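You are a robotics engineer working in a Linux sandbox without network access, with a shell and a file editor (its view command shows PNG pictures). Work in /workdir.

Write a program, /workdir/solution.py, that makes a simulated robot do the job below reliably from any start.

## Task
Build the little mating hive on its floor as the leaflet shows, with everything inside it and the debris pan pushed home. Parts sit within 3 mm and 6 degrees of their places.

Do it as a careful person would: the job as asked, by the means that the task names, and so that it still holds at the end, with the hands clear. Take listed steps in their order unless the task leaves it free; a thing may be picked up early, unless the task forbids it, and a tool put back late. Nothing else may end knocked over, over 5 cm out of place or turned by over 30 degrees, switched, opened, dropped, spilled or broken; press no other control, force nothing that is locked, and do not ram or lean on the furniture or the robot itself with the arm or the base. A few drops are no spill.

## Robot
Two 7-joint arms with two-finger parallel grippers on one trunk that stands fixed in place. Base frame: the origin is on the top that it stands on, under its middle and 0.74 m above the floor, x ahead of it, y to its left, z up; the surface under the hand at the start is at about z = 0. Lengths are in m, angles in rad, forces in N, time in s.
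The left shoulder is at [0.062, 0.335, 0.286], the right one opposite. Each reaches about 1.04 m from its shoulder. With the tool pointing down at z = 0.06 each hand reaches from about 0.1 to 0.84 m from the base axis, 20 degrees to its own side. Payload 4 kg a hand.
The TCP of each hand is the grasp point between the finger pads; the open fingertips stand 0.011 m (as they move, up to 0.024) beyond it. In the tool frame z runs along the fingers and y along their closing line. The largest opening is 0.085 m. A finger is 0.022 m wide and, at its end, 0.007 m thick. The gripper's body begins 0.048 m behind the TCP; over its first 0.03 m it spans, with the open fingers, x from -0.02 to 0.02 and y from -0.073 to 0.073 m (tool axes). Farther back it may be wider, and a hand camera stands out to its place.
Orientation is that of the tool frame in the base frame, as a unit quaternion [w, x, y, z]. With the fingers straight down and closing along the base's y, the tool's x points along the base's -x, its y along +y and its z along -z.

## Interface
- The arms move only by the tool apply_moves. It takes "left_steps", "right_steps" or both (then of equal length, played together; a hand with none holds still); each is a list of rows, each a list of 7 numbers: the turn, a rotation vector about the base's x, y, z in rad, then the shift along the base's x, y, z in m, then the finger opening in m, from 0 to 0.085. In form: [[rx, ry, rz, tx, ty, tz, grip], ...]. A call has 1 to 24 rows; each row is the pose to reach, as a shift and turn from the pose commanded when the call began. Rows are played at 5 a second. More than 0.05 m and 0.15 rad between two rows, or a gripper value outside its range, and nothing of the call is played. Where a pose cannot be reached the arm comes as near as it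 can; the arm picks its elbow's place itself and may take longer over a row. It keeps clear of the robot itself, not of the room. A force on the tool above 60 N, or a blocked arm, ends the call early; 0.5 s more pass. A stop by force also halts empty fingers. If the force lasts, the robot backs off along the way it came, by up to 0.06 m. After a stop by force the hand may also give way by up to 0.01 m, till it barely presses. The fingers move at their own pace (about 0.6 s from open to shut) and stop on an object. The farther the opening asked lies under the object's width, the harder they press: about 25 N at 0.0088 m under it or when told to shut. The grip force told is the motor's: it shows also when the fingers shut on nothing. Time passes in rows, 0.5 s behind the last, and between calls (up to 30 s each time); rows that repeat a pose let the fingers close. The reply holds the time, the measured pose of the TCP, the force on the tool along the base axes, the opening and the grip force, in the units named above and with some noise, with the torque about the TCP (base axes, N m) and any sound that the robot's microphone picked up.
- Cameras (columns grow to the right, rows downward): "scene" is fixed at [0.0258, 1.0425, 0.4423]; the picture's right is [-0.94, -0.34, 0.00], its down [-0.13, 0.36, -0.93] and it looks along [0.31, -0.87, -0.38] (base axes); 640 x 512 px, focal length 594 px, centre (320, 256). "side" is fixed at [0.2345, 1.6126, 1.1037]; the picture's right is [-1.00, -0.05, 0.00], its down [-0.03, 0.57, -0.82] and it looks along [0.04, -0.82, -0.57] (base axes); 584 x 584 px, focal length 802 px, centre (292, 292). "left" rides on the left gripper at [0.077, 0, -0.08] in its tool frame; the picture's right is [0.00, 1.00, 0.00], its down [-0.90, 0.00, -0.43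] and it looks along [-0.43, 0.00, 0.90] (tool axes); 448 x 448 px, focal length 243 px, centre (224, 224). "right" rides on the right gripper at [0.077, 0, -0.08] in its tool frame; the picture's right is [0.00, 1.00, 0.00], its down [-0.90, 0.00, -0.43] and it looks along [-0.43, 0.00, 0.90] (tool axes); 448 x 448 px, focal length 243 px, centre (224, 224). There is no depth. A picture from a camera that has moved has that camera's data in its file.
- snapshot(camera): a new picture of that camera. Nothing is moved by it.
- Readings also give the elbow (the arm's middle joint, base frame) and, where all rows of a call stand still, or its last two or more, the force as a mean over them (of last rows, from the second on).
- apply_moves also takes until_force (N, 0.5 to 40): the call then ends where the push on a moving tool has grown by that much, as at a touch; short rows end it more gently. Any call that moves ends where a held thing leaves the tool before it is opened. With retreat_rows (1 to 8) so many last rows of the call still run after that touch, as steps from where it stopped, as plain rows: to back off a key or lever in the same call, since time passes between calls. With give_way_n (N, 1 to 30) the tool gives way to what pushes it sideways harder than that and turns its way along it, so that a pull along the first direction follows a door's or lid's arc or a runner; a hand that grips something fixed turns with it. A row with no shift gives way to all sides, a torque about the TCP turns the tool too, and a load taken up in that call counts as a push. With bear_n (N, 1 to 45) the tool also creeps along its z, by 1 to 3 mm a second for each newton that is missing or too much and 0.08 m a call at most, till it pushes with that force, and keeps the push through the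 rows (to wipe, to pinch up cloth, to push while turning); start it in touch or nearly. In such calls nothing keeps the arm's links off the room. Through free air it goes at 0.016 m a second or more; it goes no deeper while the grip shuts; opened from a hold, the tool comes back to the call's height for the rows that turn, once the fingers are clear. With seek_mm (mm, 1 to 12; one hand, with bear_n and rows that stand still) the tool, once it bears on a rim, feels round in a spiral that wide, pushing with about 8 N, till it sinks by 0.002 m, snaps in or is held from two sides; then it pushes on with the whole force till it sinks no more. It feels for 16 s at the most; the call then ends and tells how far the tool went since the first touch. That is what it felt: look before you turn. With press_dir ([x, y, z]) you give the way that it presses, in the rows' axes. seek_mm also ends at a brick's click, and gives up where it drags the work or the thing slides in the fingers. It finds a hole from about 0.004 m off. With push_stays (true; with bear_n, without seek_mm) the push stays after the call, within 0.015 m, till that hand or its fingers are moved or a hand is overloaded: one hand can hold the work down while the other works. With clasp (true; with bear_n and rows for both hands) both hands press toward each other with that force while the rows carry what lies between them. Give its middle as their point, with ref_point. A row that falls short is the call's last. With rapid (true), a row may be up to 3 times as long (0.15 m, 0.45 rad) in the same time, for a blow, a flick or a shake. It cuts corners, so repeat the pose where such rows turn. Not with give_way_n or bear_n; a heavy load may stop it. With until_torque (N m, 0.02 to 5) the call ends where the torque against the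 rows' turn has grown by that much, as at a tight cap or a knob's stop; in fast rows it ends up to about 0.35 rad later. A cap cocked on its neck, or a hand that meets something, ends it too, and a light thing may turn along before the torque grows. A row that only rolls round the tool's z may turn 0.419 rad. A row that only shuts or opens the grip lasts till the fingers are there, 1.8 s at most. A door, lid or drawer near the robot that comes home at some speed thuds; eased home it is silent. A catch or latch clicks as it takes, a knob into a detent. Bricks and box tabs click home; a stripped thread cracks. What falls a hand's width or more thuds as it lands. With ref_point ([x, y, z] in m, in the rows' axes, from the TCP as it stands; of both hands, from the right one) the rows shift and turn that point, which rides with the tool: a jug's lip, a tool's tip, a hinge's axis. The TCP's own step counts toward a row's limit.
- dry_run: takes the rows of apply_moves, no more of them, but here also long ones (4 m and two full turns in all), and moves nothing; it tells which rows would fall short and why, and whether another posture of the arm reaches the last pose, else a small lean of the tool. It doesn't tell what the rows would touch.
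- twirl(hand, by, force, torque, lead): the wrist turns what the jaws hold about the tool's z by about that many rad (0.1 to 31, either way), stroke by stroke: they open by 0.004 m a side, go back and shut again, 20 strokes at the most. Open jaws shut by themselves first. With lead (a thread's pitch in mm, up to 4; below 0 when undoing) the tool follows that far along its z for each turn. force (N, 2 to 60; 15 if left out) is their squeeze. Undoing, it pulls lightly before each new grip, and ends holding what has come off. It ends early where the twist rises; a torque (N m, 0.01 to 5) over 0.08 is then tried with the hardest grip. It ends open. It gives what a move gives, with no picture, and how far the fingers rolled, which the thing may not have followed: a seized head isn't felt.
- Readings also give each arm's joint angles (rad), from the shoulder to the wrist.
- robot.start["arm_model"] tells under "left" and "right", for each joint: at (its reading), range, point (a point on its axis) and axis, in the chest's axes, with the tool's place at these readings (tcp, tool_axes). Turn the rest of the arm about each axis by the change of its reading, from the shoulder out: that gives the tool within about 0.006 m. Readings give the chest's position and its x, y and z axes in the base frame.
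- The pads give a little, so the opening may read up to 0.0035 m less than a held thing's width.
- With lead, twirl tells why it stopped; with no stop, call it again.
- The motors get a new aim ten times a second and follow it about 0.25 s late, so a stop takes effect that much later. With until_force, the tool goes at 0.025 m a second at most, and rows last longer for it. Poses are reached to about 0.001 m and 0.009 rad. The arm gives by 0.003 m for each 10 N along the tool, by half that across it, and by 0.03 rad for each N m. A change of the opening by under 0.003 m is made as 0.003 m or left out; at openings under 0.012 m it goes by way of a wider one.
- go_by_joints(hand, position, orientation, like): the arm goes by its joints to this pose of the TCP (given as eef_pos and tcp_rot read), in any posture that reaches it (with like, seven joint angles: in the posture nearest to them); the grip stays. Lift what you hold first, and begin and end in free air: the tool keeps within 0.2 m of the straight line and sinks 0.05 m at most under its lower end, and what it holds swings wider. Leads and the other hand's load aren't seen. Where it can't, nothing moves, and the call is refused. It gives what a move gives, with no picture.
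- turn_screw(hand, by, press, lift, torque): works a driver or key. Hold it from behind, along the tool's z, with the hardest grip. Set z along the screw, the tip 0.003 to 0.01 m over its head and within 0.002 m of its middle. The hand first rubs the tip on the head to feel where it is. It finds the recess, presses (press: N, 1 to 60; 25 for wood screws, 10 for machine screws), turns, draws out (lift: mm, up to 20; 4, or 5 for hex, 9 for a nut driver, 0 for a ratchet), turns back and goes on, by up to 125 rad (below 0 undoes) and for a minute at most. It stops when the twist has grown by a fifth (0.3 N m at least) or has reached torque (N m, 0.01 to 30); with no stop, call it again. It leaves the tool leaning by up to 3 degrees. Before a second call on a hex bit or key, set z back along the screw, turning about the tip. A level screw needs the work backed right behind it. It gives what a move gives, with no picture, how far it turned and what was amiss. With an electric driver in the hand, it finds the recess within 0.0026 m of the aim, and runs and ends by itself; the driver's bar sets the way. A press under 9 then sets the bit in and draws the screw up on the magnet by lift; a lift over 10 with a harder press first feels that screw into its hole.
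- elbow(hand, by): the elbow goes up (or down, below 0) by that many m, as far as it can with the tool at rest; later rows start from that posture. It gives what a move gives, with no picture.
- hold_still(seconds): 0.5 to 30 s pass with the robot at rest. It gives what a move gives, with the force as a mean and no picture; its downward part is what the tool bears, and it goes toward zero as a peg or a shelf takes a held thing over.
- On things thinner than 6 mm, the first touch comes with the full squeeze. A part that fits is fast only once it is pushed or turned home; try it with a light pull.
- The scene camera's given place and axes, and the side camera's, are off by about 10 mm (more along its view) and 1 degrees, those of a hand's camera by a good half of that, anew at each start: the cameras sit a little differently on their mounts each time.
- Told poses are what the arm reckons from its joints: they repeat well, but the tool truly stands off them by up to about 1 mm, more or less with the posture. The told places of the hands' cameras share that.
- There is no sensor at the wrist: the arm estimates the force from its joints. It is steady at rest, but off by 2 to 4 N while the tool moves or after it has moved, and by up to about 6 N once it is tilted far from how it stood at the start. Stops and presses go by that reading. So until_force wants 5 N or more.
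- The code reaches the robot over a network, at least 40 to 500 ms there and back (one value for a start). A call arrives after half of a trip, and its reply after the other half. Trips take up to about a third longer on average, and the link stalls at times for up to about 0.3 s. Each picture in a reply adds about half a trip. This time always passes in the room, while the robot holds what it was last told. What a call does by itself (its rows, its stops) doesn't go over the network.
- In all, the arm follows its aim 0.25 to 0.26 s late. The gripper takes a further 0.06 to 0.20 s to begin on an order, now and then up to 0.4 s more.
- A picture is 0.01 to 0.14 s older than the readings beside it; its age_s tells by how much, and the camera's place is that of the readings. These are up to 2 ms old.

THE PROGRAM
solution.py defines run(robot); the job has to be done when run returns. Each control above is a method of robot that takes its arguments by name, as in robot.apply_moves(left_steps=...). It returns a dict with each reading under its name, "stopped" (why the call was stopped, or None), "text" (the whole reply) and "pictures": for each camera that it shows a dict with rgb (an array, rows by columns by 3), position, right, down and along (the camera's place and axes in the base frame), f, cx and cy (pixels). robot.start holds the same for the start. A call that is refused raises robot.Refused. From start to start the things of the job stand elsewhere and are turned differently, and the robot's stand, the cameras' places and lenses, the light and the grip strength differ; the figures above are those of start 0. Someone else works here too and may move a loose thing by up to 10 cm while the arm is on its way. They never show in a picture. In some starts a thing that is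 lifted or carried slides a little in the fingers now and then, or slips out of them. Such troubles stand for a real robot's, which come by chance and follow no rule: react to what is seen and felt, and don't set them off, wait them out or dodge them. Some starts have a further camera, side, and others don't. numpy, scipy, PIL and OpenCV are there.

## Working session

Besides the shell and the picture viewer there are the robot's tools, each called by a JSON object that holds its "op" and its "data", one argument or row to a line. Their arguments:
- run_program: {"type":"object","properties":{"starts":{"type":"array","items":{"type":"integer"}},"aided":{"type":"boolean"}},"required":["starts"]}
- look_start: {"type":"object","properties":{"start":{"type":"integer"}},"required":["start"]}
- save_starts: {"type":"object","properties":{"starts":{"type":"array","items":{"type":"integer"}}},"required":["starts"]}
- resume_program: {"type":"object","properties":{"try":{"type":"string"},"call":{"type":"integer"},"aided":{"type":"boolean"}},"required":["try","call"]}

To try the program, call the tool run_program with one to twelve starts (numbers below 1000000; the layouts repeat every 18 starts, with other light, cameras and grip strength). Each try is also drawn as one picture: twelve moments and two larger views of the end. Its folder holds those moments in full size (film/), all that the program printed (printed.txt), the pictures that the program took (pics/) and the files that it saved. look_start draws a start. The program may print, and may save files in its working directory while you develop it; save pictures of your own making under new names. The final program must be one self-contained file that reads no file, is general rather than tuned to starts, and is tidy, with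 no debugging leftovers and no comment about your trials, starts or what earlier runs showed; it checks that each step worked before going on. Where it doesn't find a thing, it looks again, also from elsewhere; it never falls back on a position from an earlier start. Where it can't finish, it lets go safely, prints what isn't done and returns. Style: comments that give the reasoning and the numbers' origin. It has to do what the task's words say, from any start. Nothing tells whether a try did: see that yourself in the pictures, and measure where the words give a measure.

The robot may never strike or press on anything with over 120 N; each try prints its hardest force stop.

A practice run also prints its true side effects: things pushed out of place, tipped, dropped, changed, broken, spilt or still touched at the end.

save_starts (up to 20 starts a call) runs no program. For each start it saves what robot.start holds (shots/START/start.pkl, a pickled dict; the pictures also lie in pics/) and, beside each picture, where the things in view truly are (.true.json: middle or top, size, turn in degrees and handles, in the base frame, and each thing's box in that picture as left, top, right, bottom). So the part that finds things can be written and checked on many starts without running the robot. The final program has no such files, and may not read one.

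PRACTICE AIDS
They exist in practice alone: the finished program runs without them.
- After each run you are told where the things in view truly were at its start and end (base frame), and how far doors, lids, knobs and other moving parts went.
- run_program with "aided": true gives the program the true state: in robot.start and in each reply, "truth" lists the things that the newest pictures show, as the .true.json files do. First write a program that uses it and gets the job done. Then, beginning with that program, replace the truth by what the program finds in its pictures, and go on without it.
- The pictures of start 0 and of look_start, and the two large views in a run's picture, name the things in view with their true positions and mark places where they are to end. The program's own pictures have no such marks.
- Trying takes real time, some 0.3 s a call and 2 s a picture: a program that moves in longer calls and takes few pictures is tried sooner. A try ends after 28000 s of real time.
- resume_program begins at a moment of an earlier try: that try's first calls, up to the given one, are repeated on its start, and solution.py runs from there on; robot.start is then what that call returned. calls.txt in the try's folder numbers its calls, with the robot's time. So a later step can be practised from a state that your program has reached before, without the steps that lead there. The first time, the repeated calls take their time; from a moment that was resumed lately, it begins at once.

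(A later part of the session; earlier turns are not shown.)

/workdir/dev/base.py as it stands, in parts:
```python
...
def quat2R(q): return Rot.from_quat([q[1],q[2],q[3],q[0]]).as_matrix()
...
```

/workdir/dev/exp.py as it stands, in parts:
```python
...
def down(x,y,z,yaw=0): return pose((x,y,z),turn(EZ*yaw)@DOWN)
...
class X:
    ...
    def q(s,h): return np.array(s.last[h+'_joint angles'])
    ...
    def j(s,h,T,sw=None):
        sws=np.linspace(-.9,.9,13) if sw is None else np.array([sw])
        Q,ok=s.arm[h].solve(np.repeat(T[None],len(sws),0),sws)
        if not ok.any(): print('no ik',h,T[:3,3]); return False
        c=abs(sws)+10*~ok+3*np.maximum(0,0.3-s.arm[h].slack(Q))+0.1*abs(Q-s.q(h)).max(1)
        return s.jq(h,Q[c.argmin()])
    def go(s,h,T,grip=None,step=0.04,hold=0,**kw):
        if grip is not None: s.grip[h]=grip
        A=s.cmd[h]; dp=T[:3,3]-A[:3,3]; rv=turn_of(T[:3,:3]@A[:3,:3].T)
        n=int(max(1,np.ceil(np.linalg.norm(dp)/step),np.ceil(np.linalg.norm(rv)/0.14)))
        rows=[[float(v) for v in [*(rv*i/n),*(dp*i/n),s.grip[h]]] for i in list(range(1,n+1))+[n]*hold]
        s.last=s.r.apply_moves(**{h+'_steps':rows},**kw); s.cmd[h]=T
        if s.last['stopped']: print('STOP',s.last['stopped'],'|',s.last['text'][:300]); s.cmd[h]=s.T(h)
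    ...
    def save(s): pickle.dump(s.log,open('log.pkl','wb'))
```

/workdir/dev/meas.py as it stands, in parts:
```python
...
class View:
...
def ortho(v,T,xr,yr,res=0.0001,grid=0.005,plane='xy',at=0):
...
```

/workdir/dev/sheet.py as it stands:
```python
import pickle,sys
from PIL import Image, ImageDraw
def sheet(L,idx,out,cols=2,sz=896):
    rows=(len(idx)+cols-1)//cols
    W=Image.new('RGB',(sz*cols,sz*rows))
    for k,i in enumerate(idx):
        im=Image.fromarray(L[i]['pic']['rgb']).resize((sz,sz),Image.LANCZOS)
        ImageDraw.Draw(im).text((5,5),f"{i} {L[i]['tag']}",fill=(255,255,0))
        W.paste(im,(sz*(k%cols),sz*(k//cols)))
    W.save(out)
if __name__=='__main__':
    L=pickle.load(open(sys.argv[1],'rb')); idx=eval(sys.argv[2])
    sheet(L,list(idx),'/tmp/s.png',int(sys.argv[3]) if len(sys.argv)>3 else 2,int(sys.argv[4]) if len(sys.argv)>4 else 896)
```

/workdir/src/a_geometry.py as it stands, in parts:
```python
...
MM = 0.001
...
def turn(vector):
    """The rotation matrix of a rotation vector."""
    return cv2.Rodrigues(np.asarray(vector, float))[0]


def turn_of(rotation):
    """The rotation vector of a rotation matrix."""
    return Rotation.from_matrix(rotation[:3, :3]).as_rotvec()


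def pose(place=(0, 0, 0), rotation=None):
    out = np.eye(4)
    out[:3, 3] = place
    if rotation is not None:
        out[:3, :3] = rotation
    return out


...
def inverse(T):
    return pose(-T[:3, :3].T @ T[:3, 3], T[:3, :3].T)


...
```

```bash
cd /workdir; head -60 runs/006_start17/printed.txt | cut -c1-260; python3 dev/sheet.py runs/006_start17/log.pkl 'range(12)' 4 480
```

```text
joints left dq 0.58 t 2.2 err [-0.0269  0.0005 -0.0364 -0.0013  0.0102  0.0001 -0.0129] [0.3 5.7] None
time_s: 2.2
left_eef_pos: [0.36, 0.1197, 0.3001]
left_tcp_rot: [0.002, 0.0, 1.0, 0.002]
left_ft_force: [1.0, 3.1, 0.7]
left_torque: [-0.45, 0.08, 0.14]
left_finger_gap: 0.0851
left_grasp_force: 0.1
left_joint angles: [0.581, 0.157, -0.035, 1.71, 0.01, 1.274, 2.522]
left_elbow: [0.1181, 0.2989, 0.7008]
right_eef_pos: [0.4636, -0.2831, 0.2968]
right_tcp_rot: [-0.001, 0.001, 1.0, 0.0]
right_ft_force: [0.1, -0.2, -0.3]
right_torque: [0.02, 0.03, -0.01]
right_finger_gap: 0.0851
right_grasp_force: 0.0
right_joint angles: [-0.721, 0.653, -1.461, 1.573, 0.649, 1.504, 2.377]
right_elbow: [0.241, -0.5042, 0.624]
chest position: [-0.0001, -0.0001, 0.2858]
chest axes: [[1.0, 0.0, 0.0], [0.0, 1.0, 0.0], [0.0, 0.0, 1.0]]
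joints right dq 2.77 t 7.8 err [-0.0287  0.0112 -0.0186  0.0003 -0.0069 -0.0015  0.0118] [0.4 4.5] None
no ik right [ 0.36   -0.0672  0.3581]
joints right dq 3.92 t 12.1 err [ 0.0923 -0.0018  0.0962 -0.0002 -0.0012  0.0053  0.0062] [0.2 5.9] None
joints left dq 0.04 t 0.9 err [-0.0289  0.0005 -0.0384 -0.0013  0.0102  0.0001 -0.0129] [0.4 4.5] None
joints left dq 1.56 t 5.6 err [ 0.0122  0.0005  0.0126 -0.0012 -0.0018  0.0021  0.0027] [0.6 2. ] None
joints left dq 1.57 t 5.9 err [-0.0077  0.0006 -0.0114 -0.0014  0.0032  0.0022 -0.0066] [0.5 2.8] None
joints left dq 3.21 t 10.3 err [ 0.0016  0.0016  0.0041 -0.0015 -0.0028  0.0013  0.005 ] [0.1 3.5] None
(0, 0, 0) [ 0.  -0.1  0.1] [-2.  2. -2.] [ 0.552  0.276  0.005  1.726 -0.003  1.141  2.597] [-0.6, 3.8, 0.2]
(0.3, 0, 0) [ 0.  -0.1  0. ] [-2.  2. -2.] [ 0.552  0.276  0.005  1.726 -0.003  1.141  2.597] [-0.6, 3.6, 0.1]
(0.6, 0, 0) [ 0.  -0.1  0.1] [-2.  2. -2.] [ 0.552  0.276  0.005  1.726 -0.003  1.141  2.597] [-0.6, 3.7, 0.1]
(0.9, 0, 0) [ 0.9 -0.5 -0.1] [-2.  2. -2.] [ 0.552  0.278  0.005  1.723 -0.003  1.143  2.599] [-0.5, 3.8, 0.3]
(0.6, 0, 0) [ 0.8 -0.5  0. ] [-2.  2. -2.] [ 0.552  0.278  0.005  1.723 -0.003  1.143  2.597] [-0.5, 3.9, 0.2]
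(0.3, 0, 0) [-0.2 -0.1  0.2] [-2.  2. -2.] [ 0.552  0.274  0.005  1.726 -0.003  1.141  2.597] [-0.6, 3.9, 0.1]
(0, 0, 0) [-0.2 -0.1  0.1] [-2.  2. -2.] [ 0.552  0.276  0.005  1.726 -0.003  1.141  2.597] [-0.5, 3.8, 0.2]
(0, 0.3, 0) [-0.2 -0.1  0.1] [-2.  2. -2.] [ 0.552  0.276  0.005  1.726 -0.003  1.141  2.597] [-0.5, 3.9, 0.2]
(0, 0.6, 0) [-0.2 -0.1  0.1] [-2.  2. -2.] [ 0.552  0.276  0.005  1.726 -0.003  1.141  2.597] [-0.6, 3.9, 0.0]
(0, 0.3, 0) [-0.2 -0.1  0. ] [-2.  2. -2.] [ 0.552  0.276  0.003  1.726 -0.003  1.141  2.597] [-0.1, 3.7, 0.2]
(0, 0, 0) [-0.1 -0.   0. ] [-2.  2. -2.] [ 0.552  0.276  0.003  1.726 -0.003  1.141  2.597] [-0.2, 3.7, 0.2]
(0, 0, -5) [ 0.4 -0.2 -5.3] [-2.  2. -2.] [ 0.55   0.281  0.003  1.737 -0.003  1.126  2.597] [0.2, 2.2, -0.3]
(0, 0, -10) [  0.2  -0.2 -10.1] [-2.  2. -2.] [ 0.55   0.286  0.002  1.747 -0.003  1.11   2.597] [-0.3, 1.5, -0.8]
(0, 0, -20) [ -0.4   0.1 -19.6] [-2.  2. -2.] [ 0.548  0.295  0.     1.768 -0.003  1.08   2.597] [0.1, 1.5, -0.1]
(0, 0, -10) [ 0.  -0.1 -9.9] [-2.  2. -2.] [ 0.546  0.286 -0.002  1.747 -0.002  1.11   2.595] [-2.7, 1.3, -1.2]
(0, 0, 0) [-0.2 -0.   0.1] [-2.  2. -2.] [ 0.545  0.274 -0.005  1.728 -0.002  1.141  2.595] [-3.2, 2.4, -0.7]
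(2, 0, 0) [2.  0.1 0. ] [-2.  4. -2.] [ 0.541  0.279 -0.003  1.721 -0.002  1.143  2.599] [-2.8, 3.2, -1.1]
(0, 0, 0) [ 0.2 -0.1 -0.1] [-2.  2. -2.] [ 0.545  0.276 -0.005  1.726 -0.002  1.141  2.595] [-2.3, 2.3, -1.5]
(0, 0, 0) [ 0.2 -0.1 -0.2] [-2.  2. -2.] [ 0.545  0.276 -0.005  1.726 -0.002  1.141  2.595] [-2.0, 2.2, -1.4]
r (2, 0, 0) [ 0.2 -0.1 -0.2] [-2.  2. -2.]
r (4, 0, 0) [ 0.2 -0.2 -0.2] [ 8. -2. -2.]
r (6, 0, 0) [ 0.2 -0.2 -0.2] [ 8. -2. -2.]
r (3, 0, 0) [ 0.2 -0.2 -0.2] [ 8. -2. -2.]
r (0, 0, 0) [ 0.2 -0.1 -0.3] [-2.  2. -2.]
r (0, 3, 0) [ 0.2 -0.1 -0.2] [-2.  2. -2.]
r (0, 6, 0) [ 0.2 -0.1 -0.2] [-2.  2. -2.]
r (0, 0, 0) [ 0.2 -0.1 -0.2] [-2.  2. -2.]
r (0, 0, 3) [ 0.2 -0.1 -0.2] [-2.  2. -2.]
r (0, 0, 6) [ 0.2 -0.1 -0.3] [-2.  2.  6.]
r (0, 0, 0) [ 0.2 -0.1 -0.3] [-2.  2. -2.]
joints left dq 1.20 t 4.0 err [ 0.0106 -0.0037  0.0143 -0.0035 -0.005   0.0022  0.0027] [0.6 7.5] None
drift [-0.227  0.536 -1.189  1.7    0.522  1.269  2.063] [0.2621, 0.3859, 0.651]
drift [-0.232  0.543 -1.203  1.702  0.531  1.272  2.053] [0.2641, 0.3882, 0.6491]
```

View /tmp/s.png

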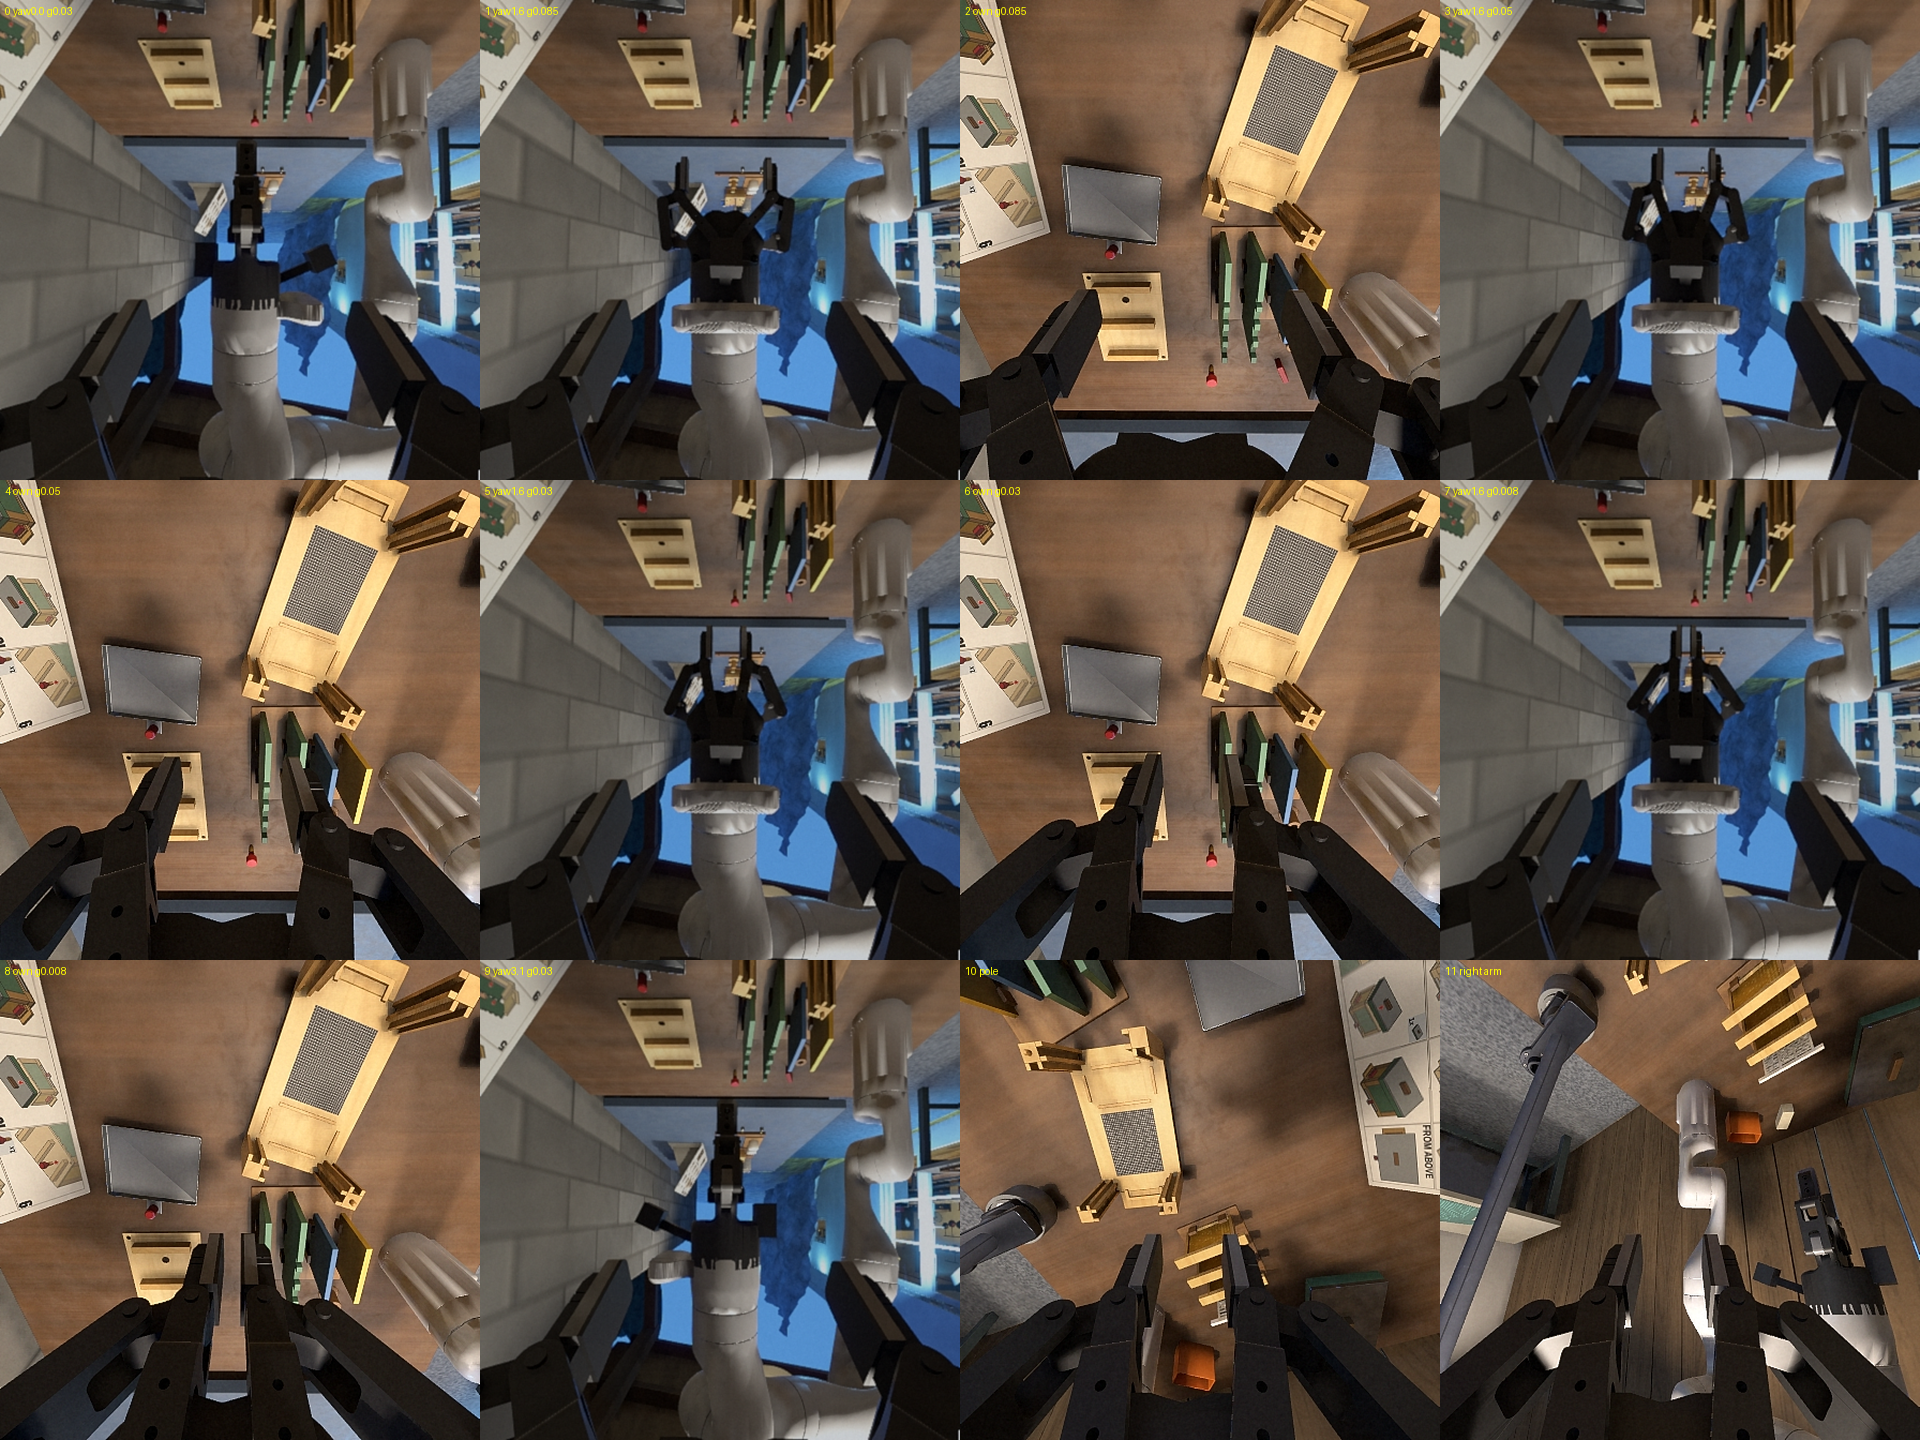

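```bash
cd /workdir; cat src/a_geometry.py src/b_arm.py dev/exp.py > solution.py; cat >> solution.py <<'E'
def run(robot):
    x=X(robot); rng=np.random.default_rng(0); out=[]
    x.j('left',down(0.40,0.12,0.25,0.37))
    T0=x.cmd['left']
    def mv(tag,d,r=(0,0,0),**kw):
        T=pose(T0[:3,3]+np.array(d)*MM,turn(np.array(r)*MM)@T0[:3,:3]); x.go('left',T,**kw); M=x.T('left')
        out.append((tag,np.array(d,float),np.array(r,float),(M[:3,3]-T0[:3,3])*1000,turn_of(M@inverse(T0))*1000,x.last['time_s']))
    for k in range(25): mv('x',(k*0.15,0,0))
    for k in range(20): mv('y',(3.6,k*0.15,0))
    for k in range(20): mv('yaw',(3.6,3,0),(0,0,k*1.5))
    for size in (1.5,3,10,30):
        for k in range(10): mv(f'jump{size}',(rng.uniform(-.5,.5),rng.uniform(-.5,.5),size*(k%2)),rng.uniform(-4,4,3))
    for k in range(10): mv('hold',(rng.uniform(-.5,.5),rng.uniform(-.5,.5),10*(k%2)),rng.uniform(-4,4,3),hold=4)
    for k in range(10): mv('slow',(rng.uniform(-.5,.5),rng.uniform(-.5,.5),10*(k%2)),rng.uniform(-4,4,3),step=0.001)
    for k in range(10): mv('force',(rng.uniform(-.5,.5),rng.uniform(-.5,.5),10*(k%2)),rng.uniform(-4,4,3),until_force=8)
    pickle.dump(out,open('out.pkl','wb'))
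E
python3 - <<'E'
import sys; sys.path.insert(0,'dev')
from meas import *
L=pickle.load(open('runs/006_start17/log.pkl','rb'))
from base import quat2R
ims=[]
for i,pl in [(0,'xz'),(1,'yz'),(5,'yz'),(7,'yz')]:
    v=View(L[i]); la=L[i]['last']; T=pose(la['left_eef_pos'],quat2R(la['left_tcp_rot']))
    v.rgb=(255*(v.rgb/255.)**0.6).astype(np.uint8)
    ims.append(ortho(v,T,(-0.11,0.11),(-0.24,0.04),res=0.00025,grid=0.01,plane=pl))
save(ims[:2],2,'/tmp/s.png'); save(ims[2:],2,'/tmp/s2.png')
E
```

```text
(no output)
```

{"op": "run_program", "data": {
  "starts": [17],
  "aided": true
}}

```text
start 17: the program ran to its end; ended at 149 s after 136 calls; force stops 0; side effects: none; picture: runs/007_start17/film.png
truly, at the start (base frame, m): hive floor middle [0.253, 0.039, 0.067], turned 72.0 degrees; debris pan middle [0.491, 0.179, 0.014], turned 172.0 degrees; notched side wall middle [0.276, 0.292, 0.058], turned -89.0 degrees; notched side wall middle [0.32, 0.293, 0.058], turned -89.0 degrees; entrance wall middle [0.188, 0.291, 0.058], turned -89.0 degrees; end wall middle [0.232, 0.292, 0.058], turned -89.0 degrees; wax frame middle [0.296, -0.261, 0.051], turned -89.0 degrees; wax frame middle [0.295, -0.215, 0.051], turned -89.0 degrees; wax frame middle [0.294, -0.169, 0.051], turned -89.0 degrees; queen excluder middle [0.296, -0.307, 0.057], turned -89.0 degrees; feeder middle [0.113, -0.487, 0.04], turned -133.0 degrees; bee candy middle [0.217, -0.549, 0.017], turned -34.0 degrees; crown board middle [0.491, 0.392, 0.011], turned 91.0 degrees; queen cell middle [0.333, 0.519, 0.022], turned -154.0 degrees; entrance block middle [0.186, 0.52, 0.012], turned 24.0 degrees; hive roof middle [0.468, -0.509, 0.029], turned -106.0 degrees
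truly, at the end (base frame, m): hive floor middle [0.253, 0.039, 0.067], turned 72.0 degrees; debris pan middle [0.491, 0.179, 0.014], turned 172.0 degrees; notched side wall middle [0.276, 0.292, 0.058], turned -89.0 degrees; notched side wall middle [0.32, 0.293, 0.058], turned -89.0 degrees; entrance wall middle [0.188, 0.291, 0.058], turned -89.0 degrees; end wall middle [0.232, 0.292, 0.058], turned -89.0 degrees; wax frame middle [0.296, -0.261, 0.051], turned -89.0 degrees; wax frame middle [0.295, -0.215, 0.051], turned -89.0 degrees; wax frame middle [0.294, -0.169, 0.051], turned -89.0 degrees; queen excluder middle [0.296, -0.307, 0.057], turned -89.0 degrees; feeder middle [0.113, -0.487, 0.04], turned -133.0 degrees; bee candy middle [0.217, -0.549, 0.017], turned -34.0 degrees; crown board middle [0.491, 0.392, 0.011], turned 91.0 degrees; queen cell middle [0.333, 0.519, 0.022], turned -154.0 degrees; entrance block middle [0.186, 0.52, 0.012], turned 24.0 degrees; hive roof middle [0.468, -0.509, 0.029], turned -106.0 degrees
joints left dq 0.58 t 2.2 err [-0.0323  0.0035 -0.0429 -0.0035  0.0142  0.0033 -0.0141] [0.6 4. ] None
```

View /tmp/s.png

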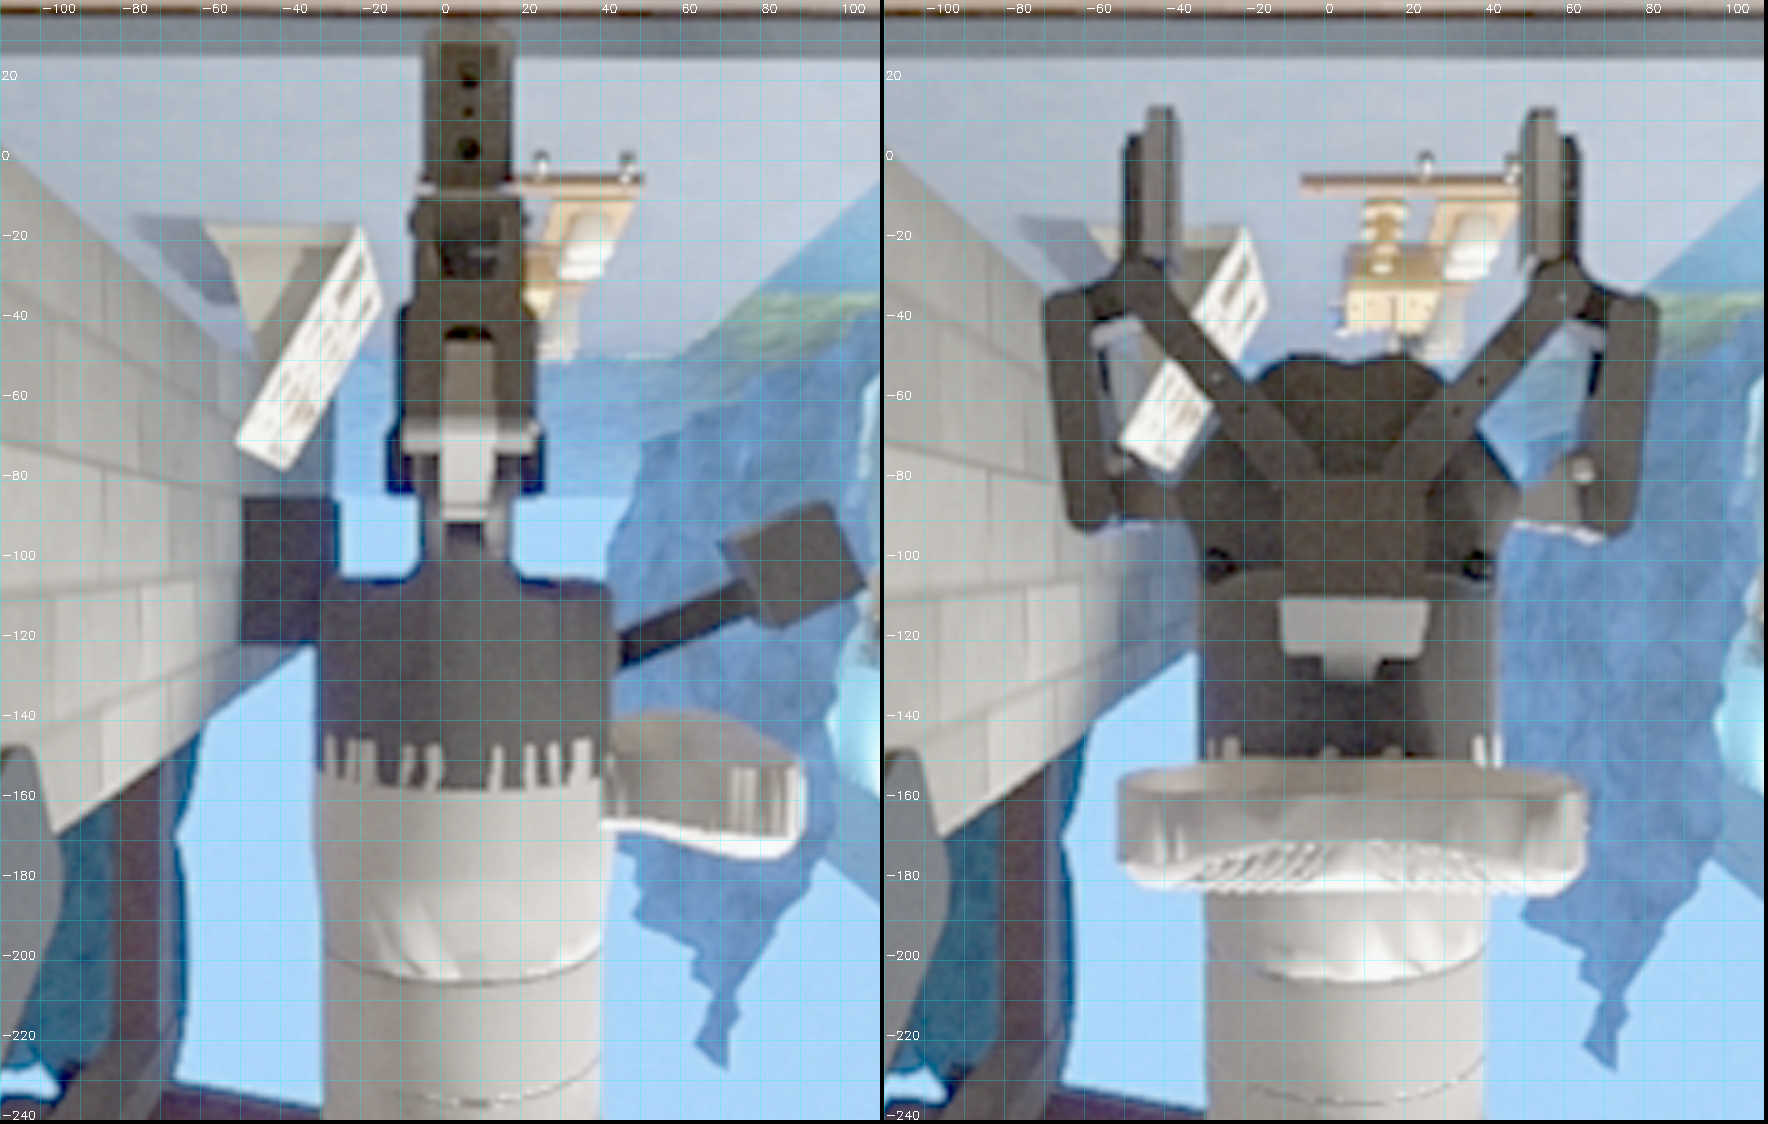

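View /tmp/s2.png

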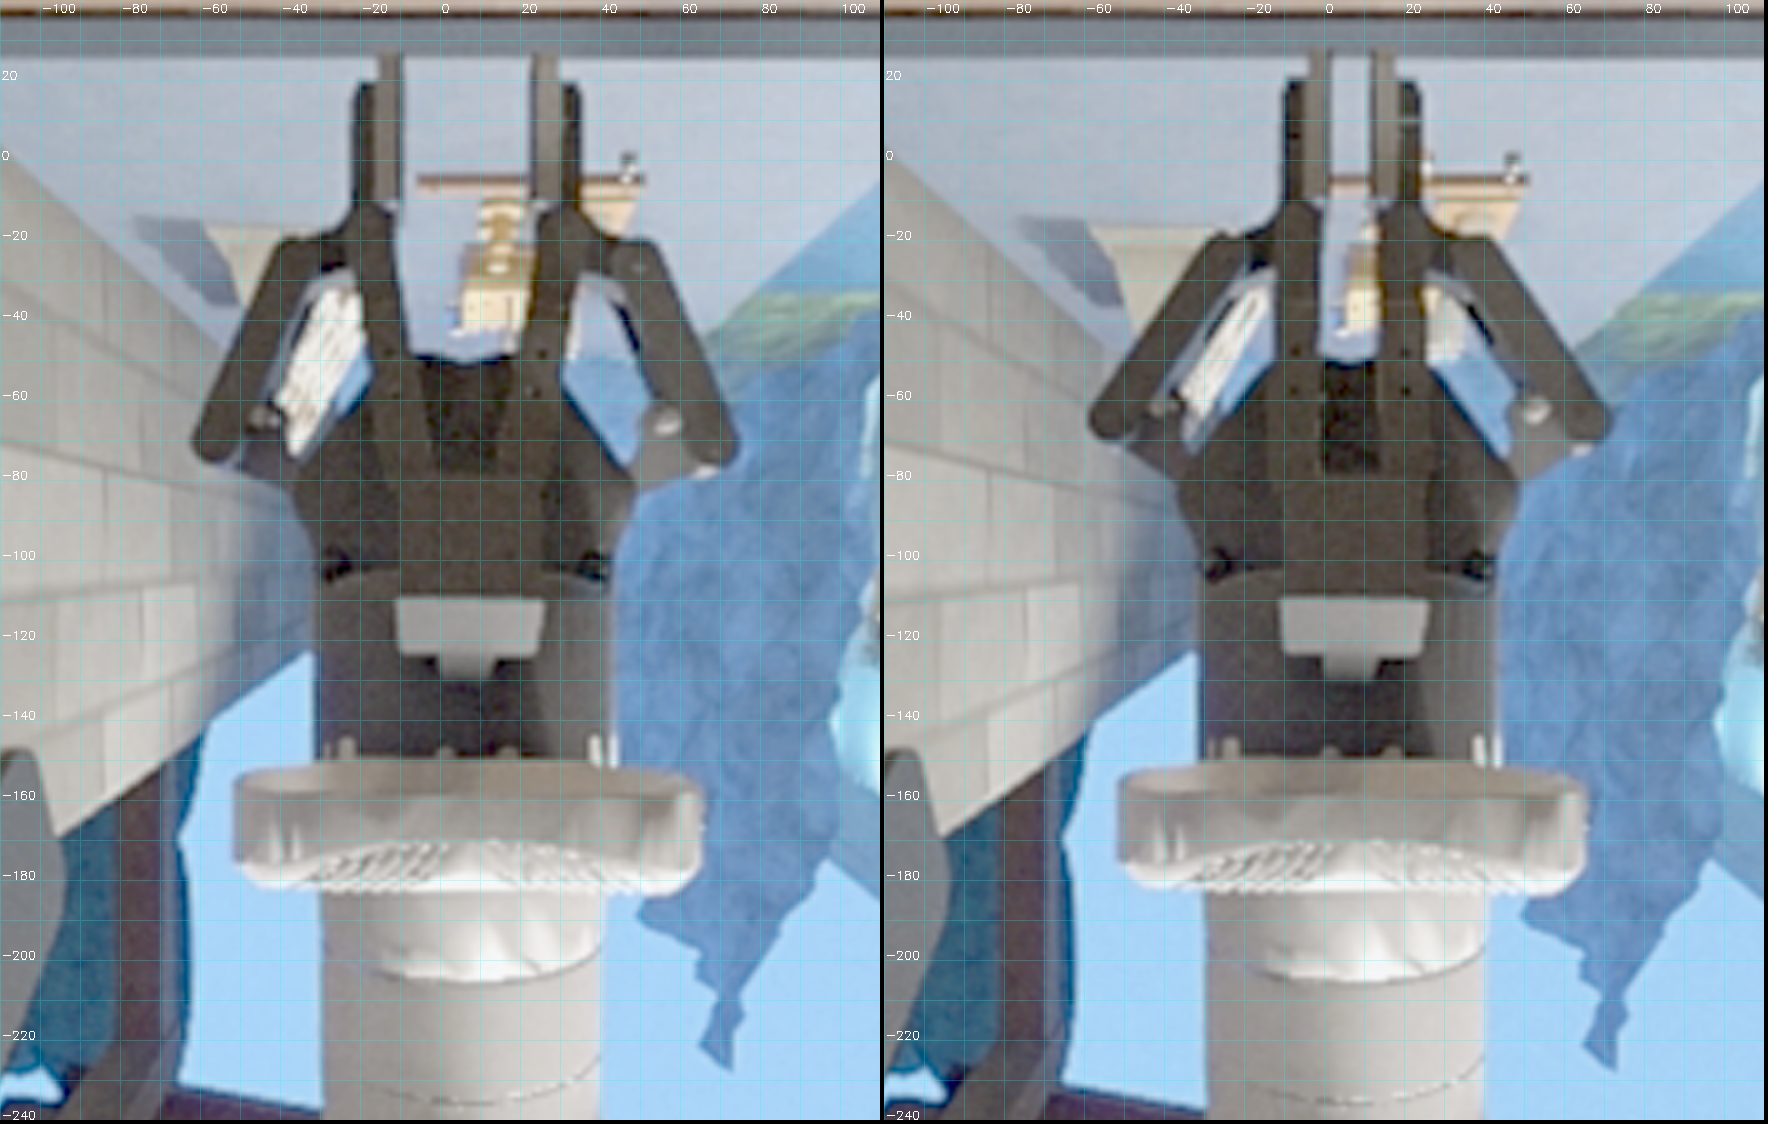

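```bash
cd /workdir; python3 - <<'E'
import pickle,numpy as np
np.set_printoptions(precision=1,suppress=True,linewidth=200,floatmode='fixed')
o=pickle.load(open('runs/007_start17/out.pkl','rb'))
for tag in ['x','y']:
    print(tag); print(np.array([m for t,d,r,m,mr,_ in o if t==tag]).T)
print(np.array([mr for t,d,r,m,mr,_ in o if t=='yaw']).T)
print(np.array([m for t,d,r,m,mr,_ in o if t=='yaw']).T)
for tag in ['jump1.5','jump3','jump10','jump30','hold','slow','force']:
    print(tag); print(np.array([np.r_[m-d,mr-r] for t,d,r,m,mr,_ in o if t==tag]).T)
E
```

```text
x
[[ 0.4  0.4  0.4  0.4  0.4  0.4  0.4  0.4  1.1  1.1  1.1  1.1  1.1  1.1  1.1  1.1  2.7  2.7  2.6  2.6  2.6  2.6  2.7  2.7  2.6]
 [-0.0 -0.0 -0.0 -0.0 -0.0 -0.0 -0.0 -0.0 -0.3 -0.3 -0.3 -0.3 -0.3 -0.3 -0.3 -0.3  0.4  0.4  0.3  0.3  0.3  0.3  0.4  0.4  0.4]
 [-0.5 -0.5 -0.4 -0.5 -0.5 -0.4 -0.5 -0.5 -0.2 -0.2 -0.2 -0.2 -0.2 -0.2 -0.2 -0.2 -0.3 -0.3 -0.3 -0.3 -0.3 -0.3 -0.3 -0.3 -0.3]]
y
[[ 2.6  2.6  2.6  2.6  2.6  2.6  3.2  3.2  3.2  3.2  3.2  3.2  3.2  3.2  3.2  3.3  3.3  3.3  3.3  3.3]
 [ 0.3  0.3  0.3  0.3  0.3  0.4  1.3  1.2  1.2  1.2  1.2  1.2  1.2  1.2  1.2  1.9  1.8  1.8  1.8  1.8]
 [-0.3 -0.3 -0.3 -0.3 -0.3 -0.3 -0.3 -0.3 -0.3 -0.3 -0.3 -0.3 -0.3 -0.3 -0.3 -0.4 -0.4 -0.4 -0.4 -0.4]]
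[[ 3.9  3.9  3.9  3.6  3.9  3.9  3.9  3.9  3.9  3.6  3.9  3.9  3.9  3.9  1.6  1.6  1.6  3.9  3.9  1.6]
 [ 0.7  0.7  0.7  2.7  0.7  0.7  0.7  0.7  0.7  2.7  0.7  0.7  0.7  0.7  2.3  2.3  2.3  0.7  0.7  2.3]
 [-1.9 -1.9 -1.9  6.3  6.3  6.3  6.3  6.3  6.3 16.6 16.6 16.6 16.6 16.6 26.8 24.4 24.4 24.4 24.4 24.4]]
[[ 3.3  3.3  3.3  3.3  3.3  3.3  3.3  3.3  3.3  3.3  3.3  3.3  3.3  3.3  3.3  3.3  3.3  3.3  3.3  3.3]
 [ 1.8  1.8  1.8  1.8  1.9  1.9  1.9  1.9  1.9  1.9  1.9  1.9  1.9  1.9  1.9  1.9  1.9  1.9  1.9  1.9]
 [-0.4 -0.4 -0.4 -0.5 -0.5 -0.5 -0.5 -0.5 -0.5 -0.5 -0.5 -0.5 -0.5 -0.5 -0.5 -0.5 -0.5 -0.5 -0.5 -0.5]]
jump1.5
[[-0.7 -0.4 -0.6 -0.4 -0.7 -0.8 -0.2  0.4 -0.2 -0.3]
 [-0.6 -0.3 -0.7 -0.3 -0.5 -0.2 -0.2 -0.4 -0.5 -0.5]
 [-0.4  0.0  0.2 -0.2  0.0 -0.4 -0.4 -0.1  0.3  0.6]
 [ 2.8  1.7  0.7  3.6  2.2  0.1  6.5  0.8  3.2 -0.2]
 [-2.4  2.4  6.4  2.3  1.5 -0.7  0.9 -2.7  2.0 -0.6]
 [ 3.8  2.9  4.5 -1.3 -2.8 -3.1 -2.1 -0.7 -1.0  3.7]]
jump3
[[-0.2 -0.4 -0.2  0.0 -0.1  0.1 -0.5 -0.4 -0.3  0.1]
 [-0.2 -0.1 -0.2 -0.8 -1.2 -0.8 -0.6 -0.7 -0.4 -0.9]
 [ 0.4  0.1  0.2  0.3  0.2  0.2 -0.6 -0.1 -0.2  0.0]
 [-2.3 -3.6  2.0 -4.8  3.7 -0.4  3.0 -4.7 -4.4 -0.6]
 [-0.4 -2.1 -4.9 -3.2  1.0 -0.9  2.4 -1.2 -2.4  1.5]
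 [ 7.7 -0.3 -2.2 -0.7  4.4  4.7  5.1  4.5  2.5  3.8]]
jump10
[[-0.5 -0.4  0.1 -0.1 -0.5 -0.0 -0.5 -0.4 -0.8 -0.3]
 [-0.3 -0.3 -0.3 -0.1 -0.2 -0.5 -0.5 -0.4  0.0 -0.6]
 [-0.5  0.4 -0.6  0.1 -0.4 -0.1  0.1  0.4  0.3  0.6]
 [ 0.8 -5.0 -1.4 -5.1 -1.4  2.6 -2.1 -2.6 -2.4 -4.2]
 [ 1.3  1.3  1.9 -0.3 -2.1  1.0 -2.5 -6.0  0.9 -1.7]
 [ 8.2  2.5  2.3 -0.4 -3.9 -2.2 -2.2 -2.8 -3.1  3.7]]
jump30
[[-0.2 -0.5 -0.8 -0.5 -0.6 -0.7 -0.9 -0.7 -0.2 -0.4]
 [ 0.0 -0.4 -0.3 -0.2 -0.5 -0.6 -0.5 -0.8 -0.7 -0.3]
 [-0.2  0.8 -0.6 -0.3 -0.4 -0.2 -0.8  0.6  0.0  0.8]
 [ 3.7 -1.3 -1.4  1.0  3.4 -2.4  6.1 -2.1 -1.8 -1.0]
 [-3.2 -1.7  4.1 -2.3  2.9  0.9  3.3  3.8  1.0  0.5]
 [ 8.2 -0.3  4.1 -2.0 -1.0  0.1  0.3  1.4 -1.8  1.3]]
hold
[[-0.7 -0.4 -0.6 -0.6 -0.9 -0.6 -0.6 -0.8 -0.5 -0.5]
 [-0.3 -0.2 -0.4  0.2 -0.2 -0.4 -0.8  0.0 -0.8 -0.6]
 [ 0.3 -0.1  0.5 -0.3  0.3 -0.1  0.0  0.1 -0.1  0.0]
 [-1.0  3.8  3.9  0.6  3.8  3.1  0.3 -2.1 -2.0 -2.9]
 [ 0.5 -2.0 -3.8 -5.3  1.5 -3.4 -4.3 -1.9 -1.8  1.5]
 [ 1.4  0.1  5.3 -0.1 -0.9  3.5  5.3 -1.9 -0.5 -0.6]]
slow
[[-0.5 -0.7 -0.4 -0.0 -0.7 -0.2 -0.3 -0.4 -0.6 -0.5]
 [-0.0 -0.4 -0.5 -0.5 -0.8 -0.1 -0.4 -0.1 -0.7 -0.3]
 [-0.2 -0.3  0.1  0.0  0.2  0.1 -0.1 -0.3  0.4  0.2]
 [ 0.8  3.7 -2.0  3.5  3.3  1.0 -2.9 -3.7  0.6 -5.1]
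 [ 4.7 -3.6  0.2 -1.2 -3.6 -5.8 -1.8 -2.9 -1.4 -3.8]
 [ 2.2 -0.3  3.1  6.0 -0.5 -1.7 -0.9  5.3  2.7 -0.5]]
force
[[-1.0 -0.7 -0.6 -0.8 -0.5 -0.5 -0.1 -0.6 -0.6 -0.8]
 [-0.8 -0.6 -0.2 -0.2 -0.4  0.1 -0.2 -0.6  0.2 -0.3]
 [ 0.1 -0.1 -0.4  0.5  0.2  0.1 -0.8  0.4 -0.1 -0.3]
 [ 4.0  0.7 -3.6  0.2 -2.8 -3.0  0.3 -2.1 -1.4 -2.2]
 [-3.7  0.7 -1.8  0.1  1.3 -1.2  1.8 -0.1 -3.1 -1.5]
 [ 1.5  3.2  1.3 -0.9  0.5  3.4  4.7  1.6  1.2 -1.9]]
```

```bash
cd /workdir; cat src/a_geometry.py src/b_arm.py dev/exp.py > solution.py; cat >> solution.py <<'E'
def run(robot):
    x=X(robot); rng=np.random.default_rng(0); out=[]
    x.j('left',down(0.40,0.12,0.25,0.37))
    T0=x.cmd['left']
    def mv(tag,d,r=(0,0,0),**kw):
        T=pose(T0[:3,3]+np.array(d)*MM,turn(np.array(r)*MM)@T0[:3,:3]); x.go('left',T,**kw); M=x.T('left')
        out.append((tag,np.array(d,float),np.array(r,float),(M[:3,3]-T0[:3,3])*1000,turn_of(M@inverse(T0))*1000,x.q('left')))
    for k in list(range(36))+list(range(36,12,-1)): mv('x',(k*0.2,0,0))
    for k in list(range(30)): mv('z',(0,0,-k*0.2))
    for k in list(range(24))+list(range(24,8,-1)): mv('rx',(0,0,0),(k*1.25,0,0))
    for k in list(range(24)): mv('give',(k*0.2,0,0),give_way_n=10)
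    for k in list(range(16)): mv('givez',(0,0,0),(0,0,k*1.5),give_way_n=10)
    pickle.dump(out,open('out.pkl','wb'))
E
```

```text
(no output)
```

{"op": "run_program", "data": {
  "starts": [17],
  "aided": true
}}

```text
start 17: the program ran to its end; ended at 149 s after 171 calls; force stops 0; side effects: none; picture: runs/008_start17/film.png
truly, at the start (base frame, m): hive floor middle [0.253, 0.039, 0.067], turned 72.0 degrees; debris pan middle [0.491, 0.179, 0.014], turned 172.0 degrees; notched side wall middle [0.276, 0.292, 0.058], turned -89.0 degrees; notched side wall middle [0.32, 0.293, 0.058], turned -89.0 degrees; entrance wall middle [0.188, 0.291, 0.058], turned -89.0 degrees; end wall middle [0.232, 0.292, 0.058], turned -89.0 degrees; wax frame middle [0.296, -0.261, 0.051], turned -89.0 degrees; wax frame middle [0.295, -0.215, 0.051], turned -89.0 degrees; wax frame middle [0.294, -0.169, 0.051], turned -89.0 degrees; queen excluder middle [0.296, -0.307, 0.057], turned -89.0 degrees; feeder middle [0.113, -0.487, 0.04], turned -133.0 degrees; bee candy middle [0.217, -0.549, 0.017], turned -34.0 degrees; crown board middle [0.491, 0.392, 0.011], turned 91.0 degrees; queen cell middle [0.333, 0.519, 0.022], turned -154.0 degrees; entrance block middle [0.186, 0.52, 0.012], turned 24.0 degrees; hive roof middle [0.468, -0.509, 0.029], turned -106.0 degrees
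truly, at the end (base frame, m): hive floor middle [0.253, 0.039, 0.067], turned 72.0 degrees; debris pan middle [0.491, 0.179, 0.014], turned 172.0 degrees; notched side wall middle [0.276, 0.292, 0.058], turned -89.0 degrees; notched side wall middle [0.32, 0.293, 0.058], turned -89.0 degrees; entrance wall middle [0.188, 0.291, 0.058], turned -89.0 degrees; end wall middle [0.232, 0.292, 0.058], turned -89.0 degrees; wax frame middle [0.296, -0.261, 0.051], turned -89.0 degrees; wax frame middle [0.295, -0.215, 0.051], turned -89.0 degrees; wax frame middle [0.294, -0.169, 0.051], turned -89.0 degrees; queen excluder middle [0.296, -0.307, 0.057], turned -89.0 degrees; feeder middle [0.113, -0.487, 0.04], turned -133.0 degrees; bee candy middle [0.217, -0.549, 0.017], turned -34.0 degrees; crown board middle [0.491, 0.392, 0.011], turned 91.0 degrees; queen cell middle [0.333, 0.519, 0.022], turned -154.0 degrees; entrance block middle [0.186, 0.52, 0.012], turned 24.0 degrees; hive roof middle [0.468, -0.509, 0.029], turned -106.0 degrees
joints left dq 0.58 t 2.2 err [-0.0283 -0.0005 -0.0389 -0.0015  0.0122  0.0003 -0.0121] [0.4 1.9] None
```

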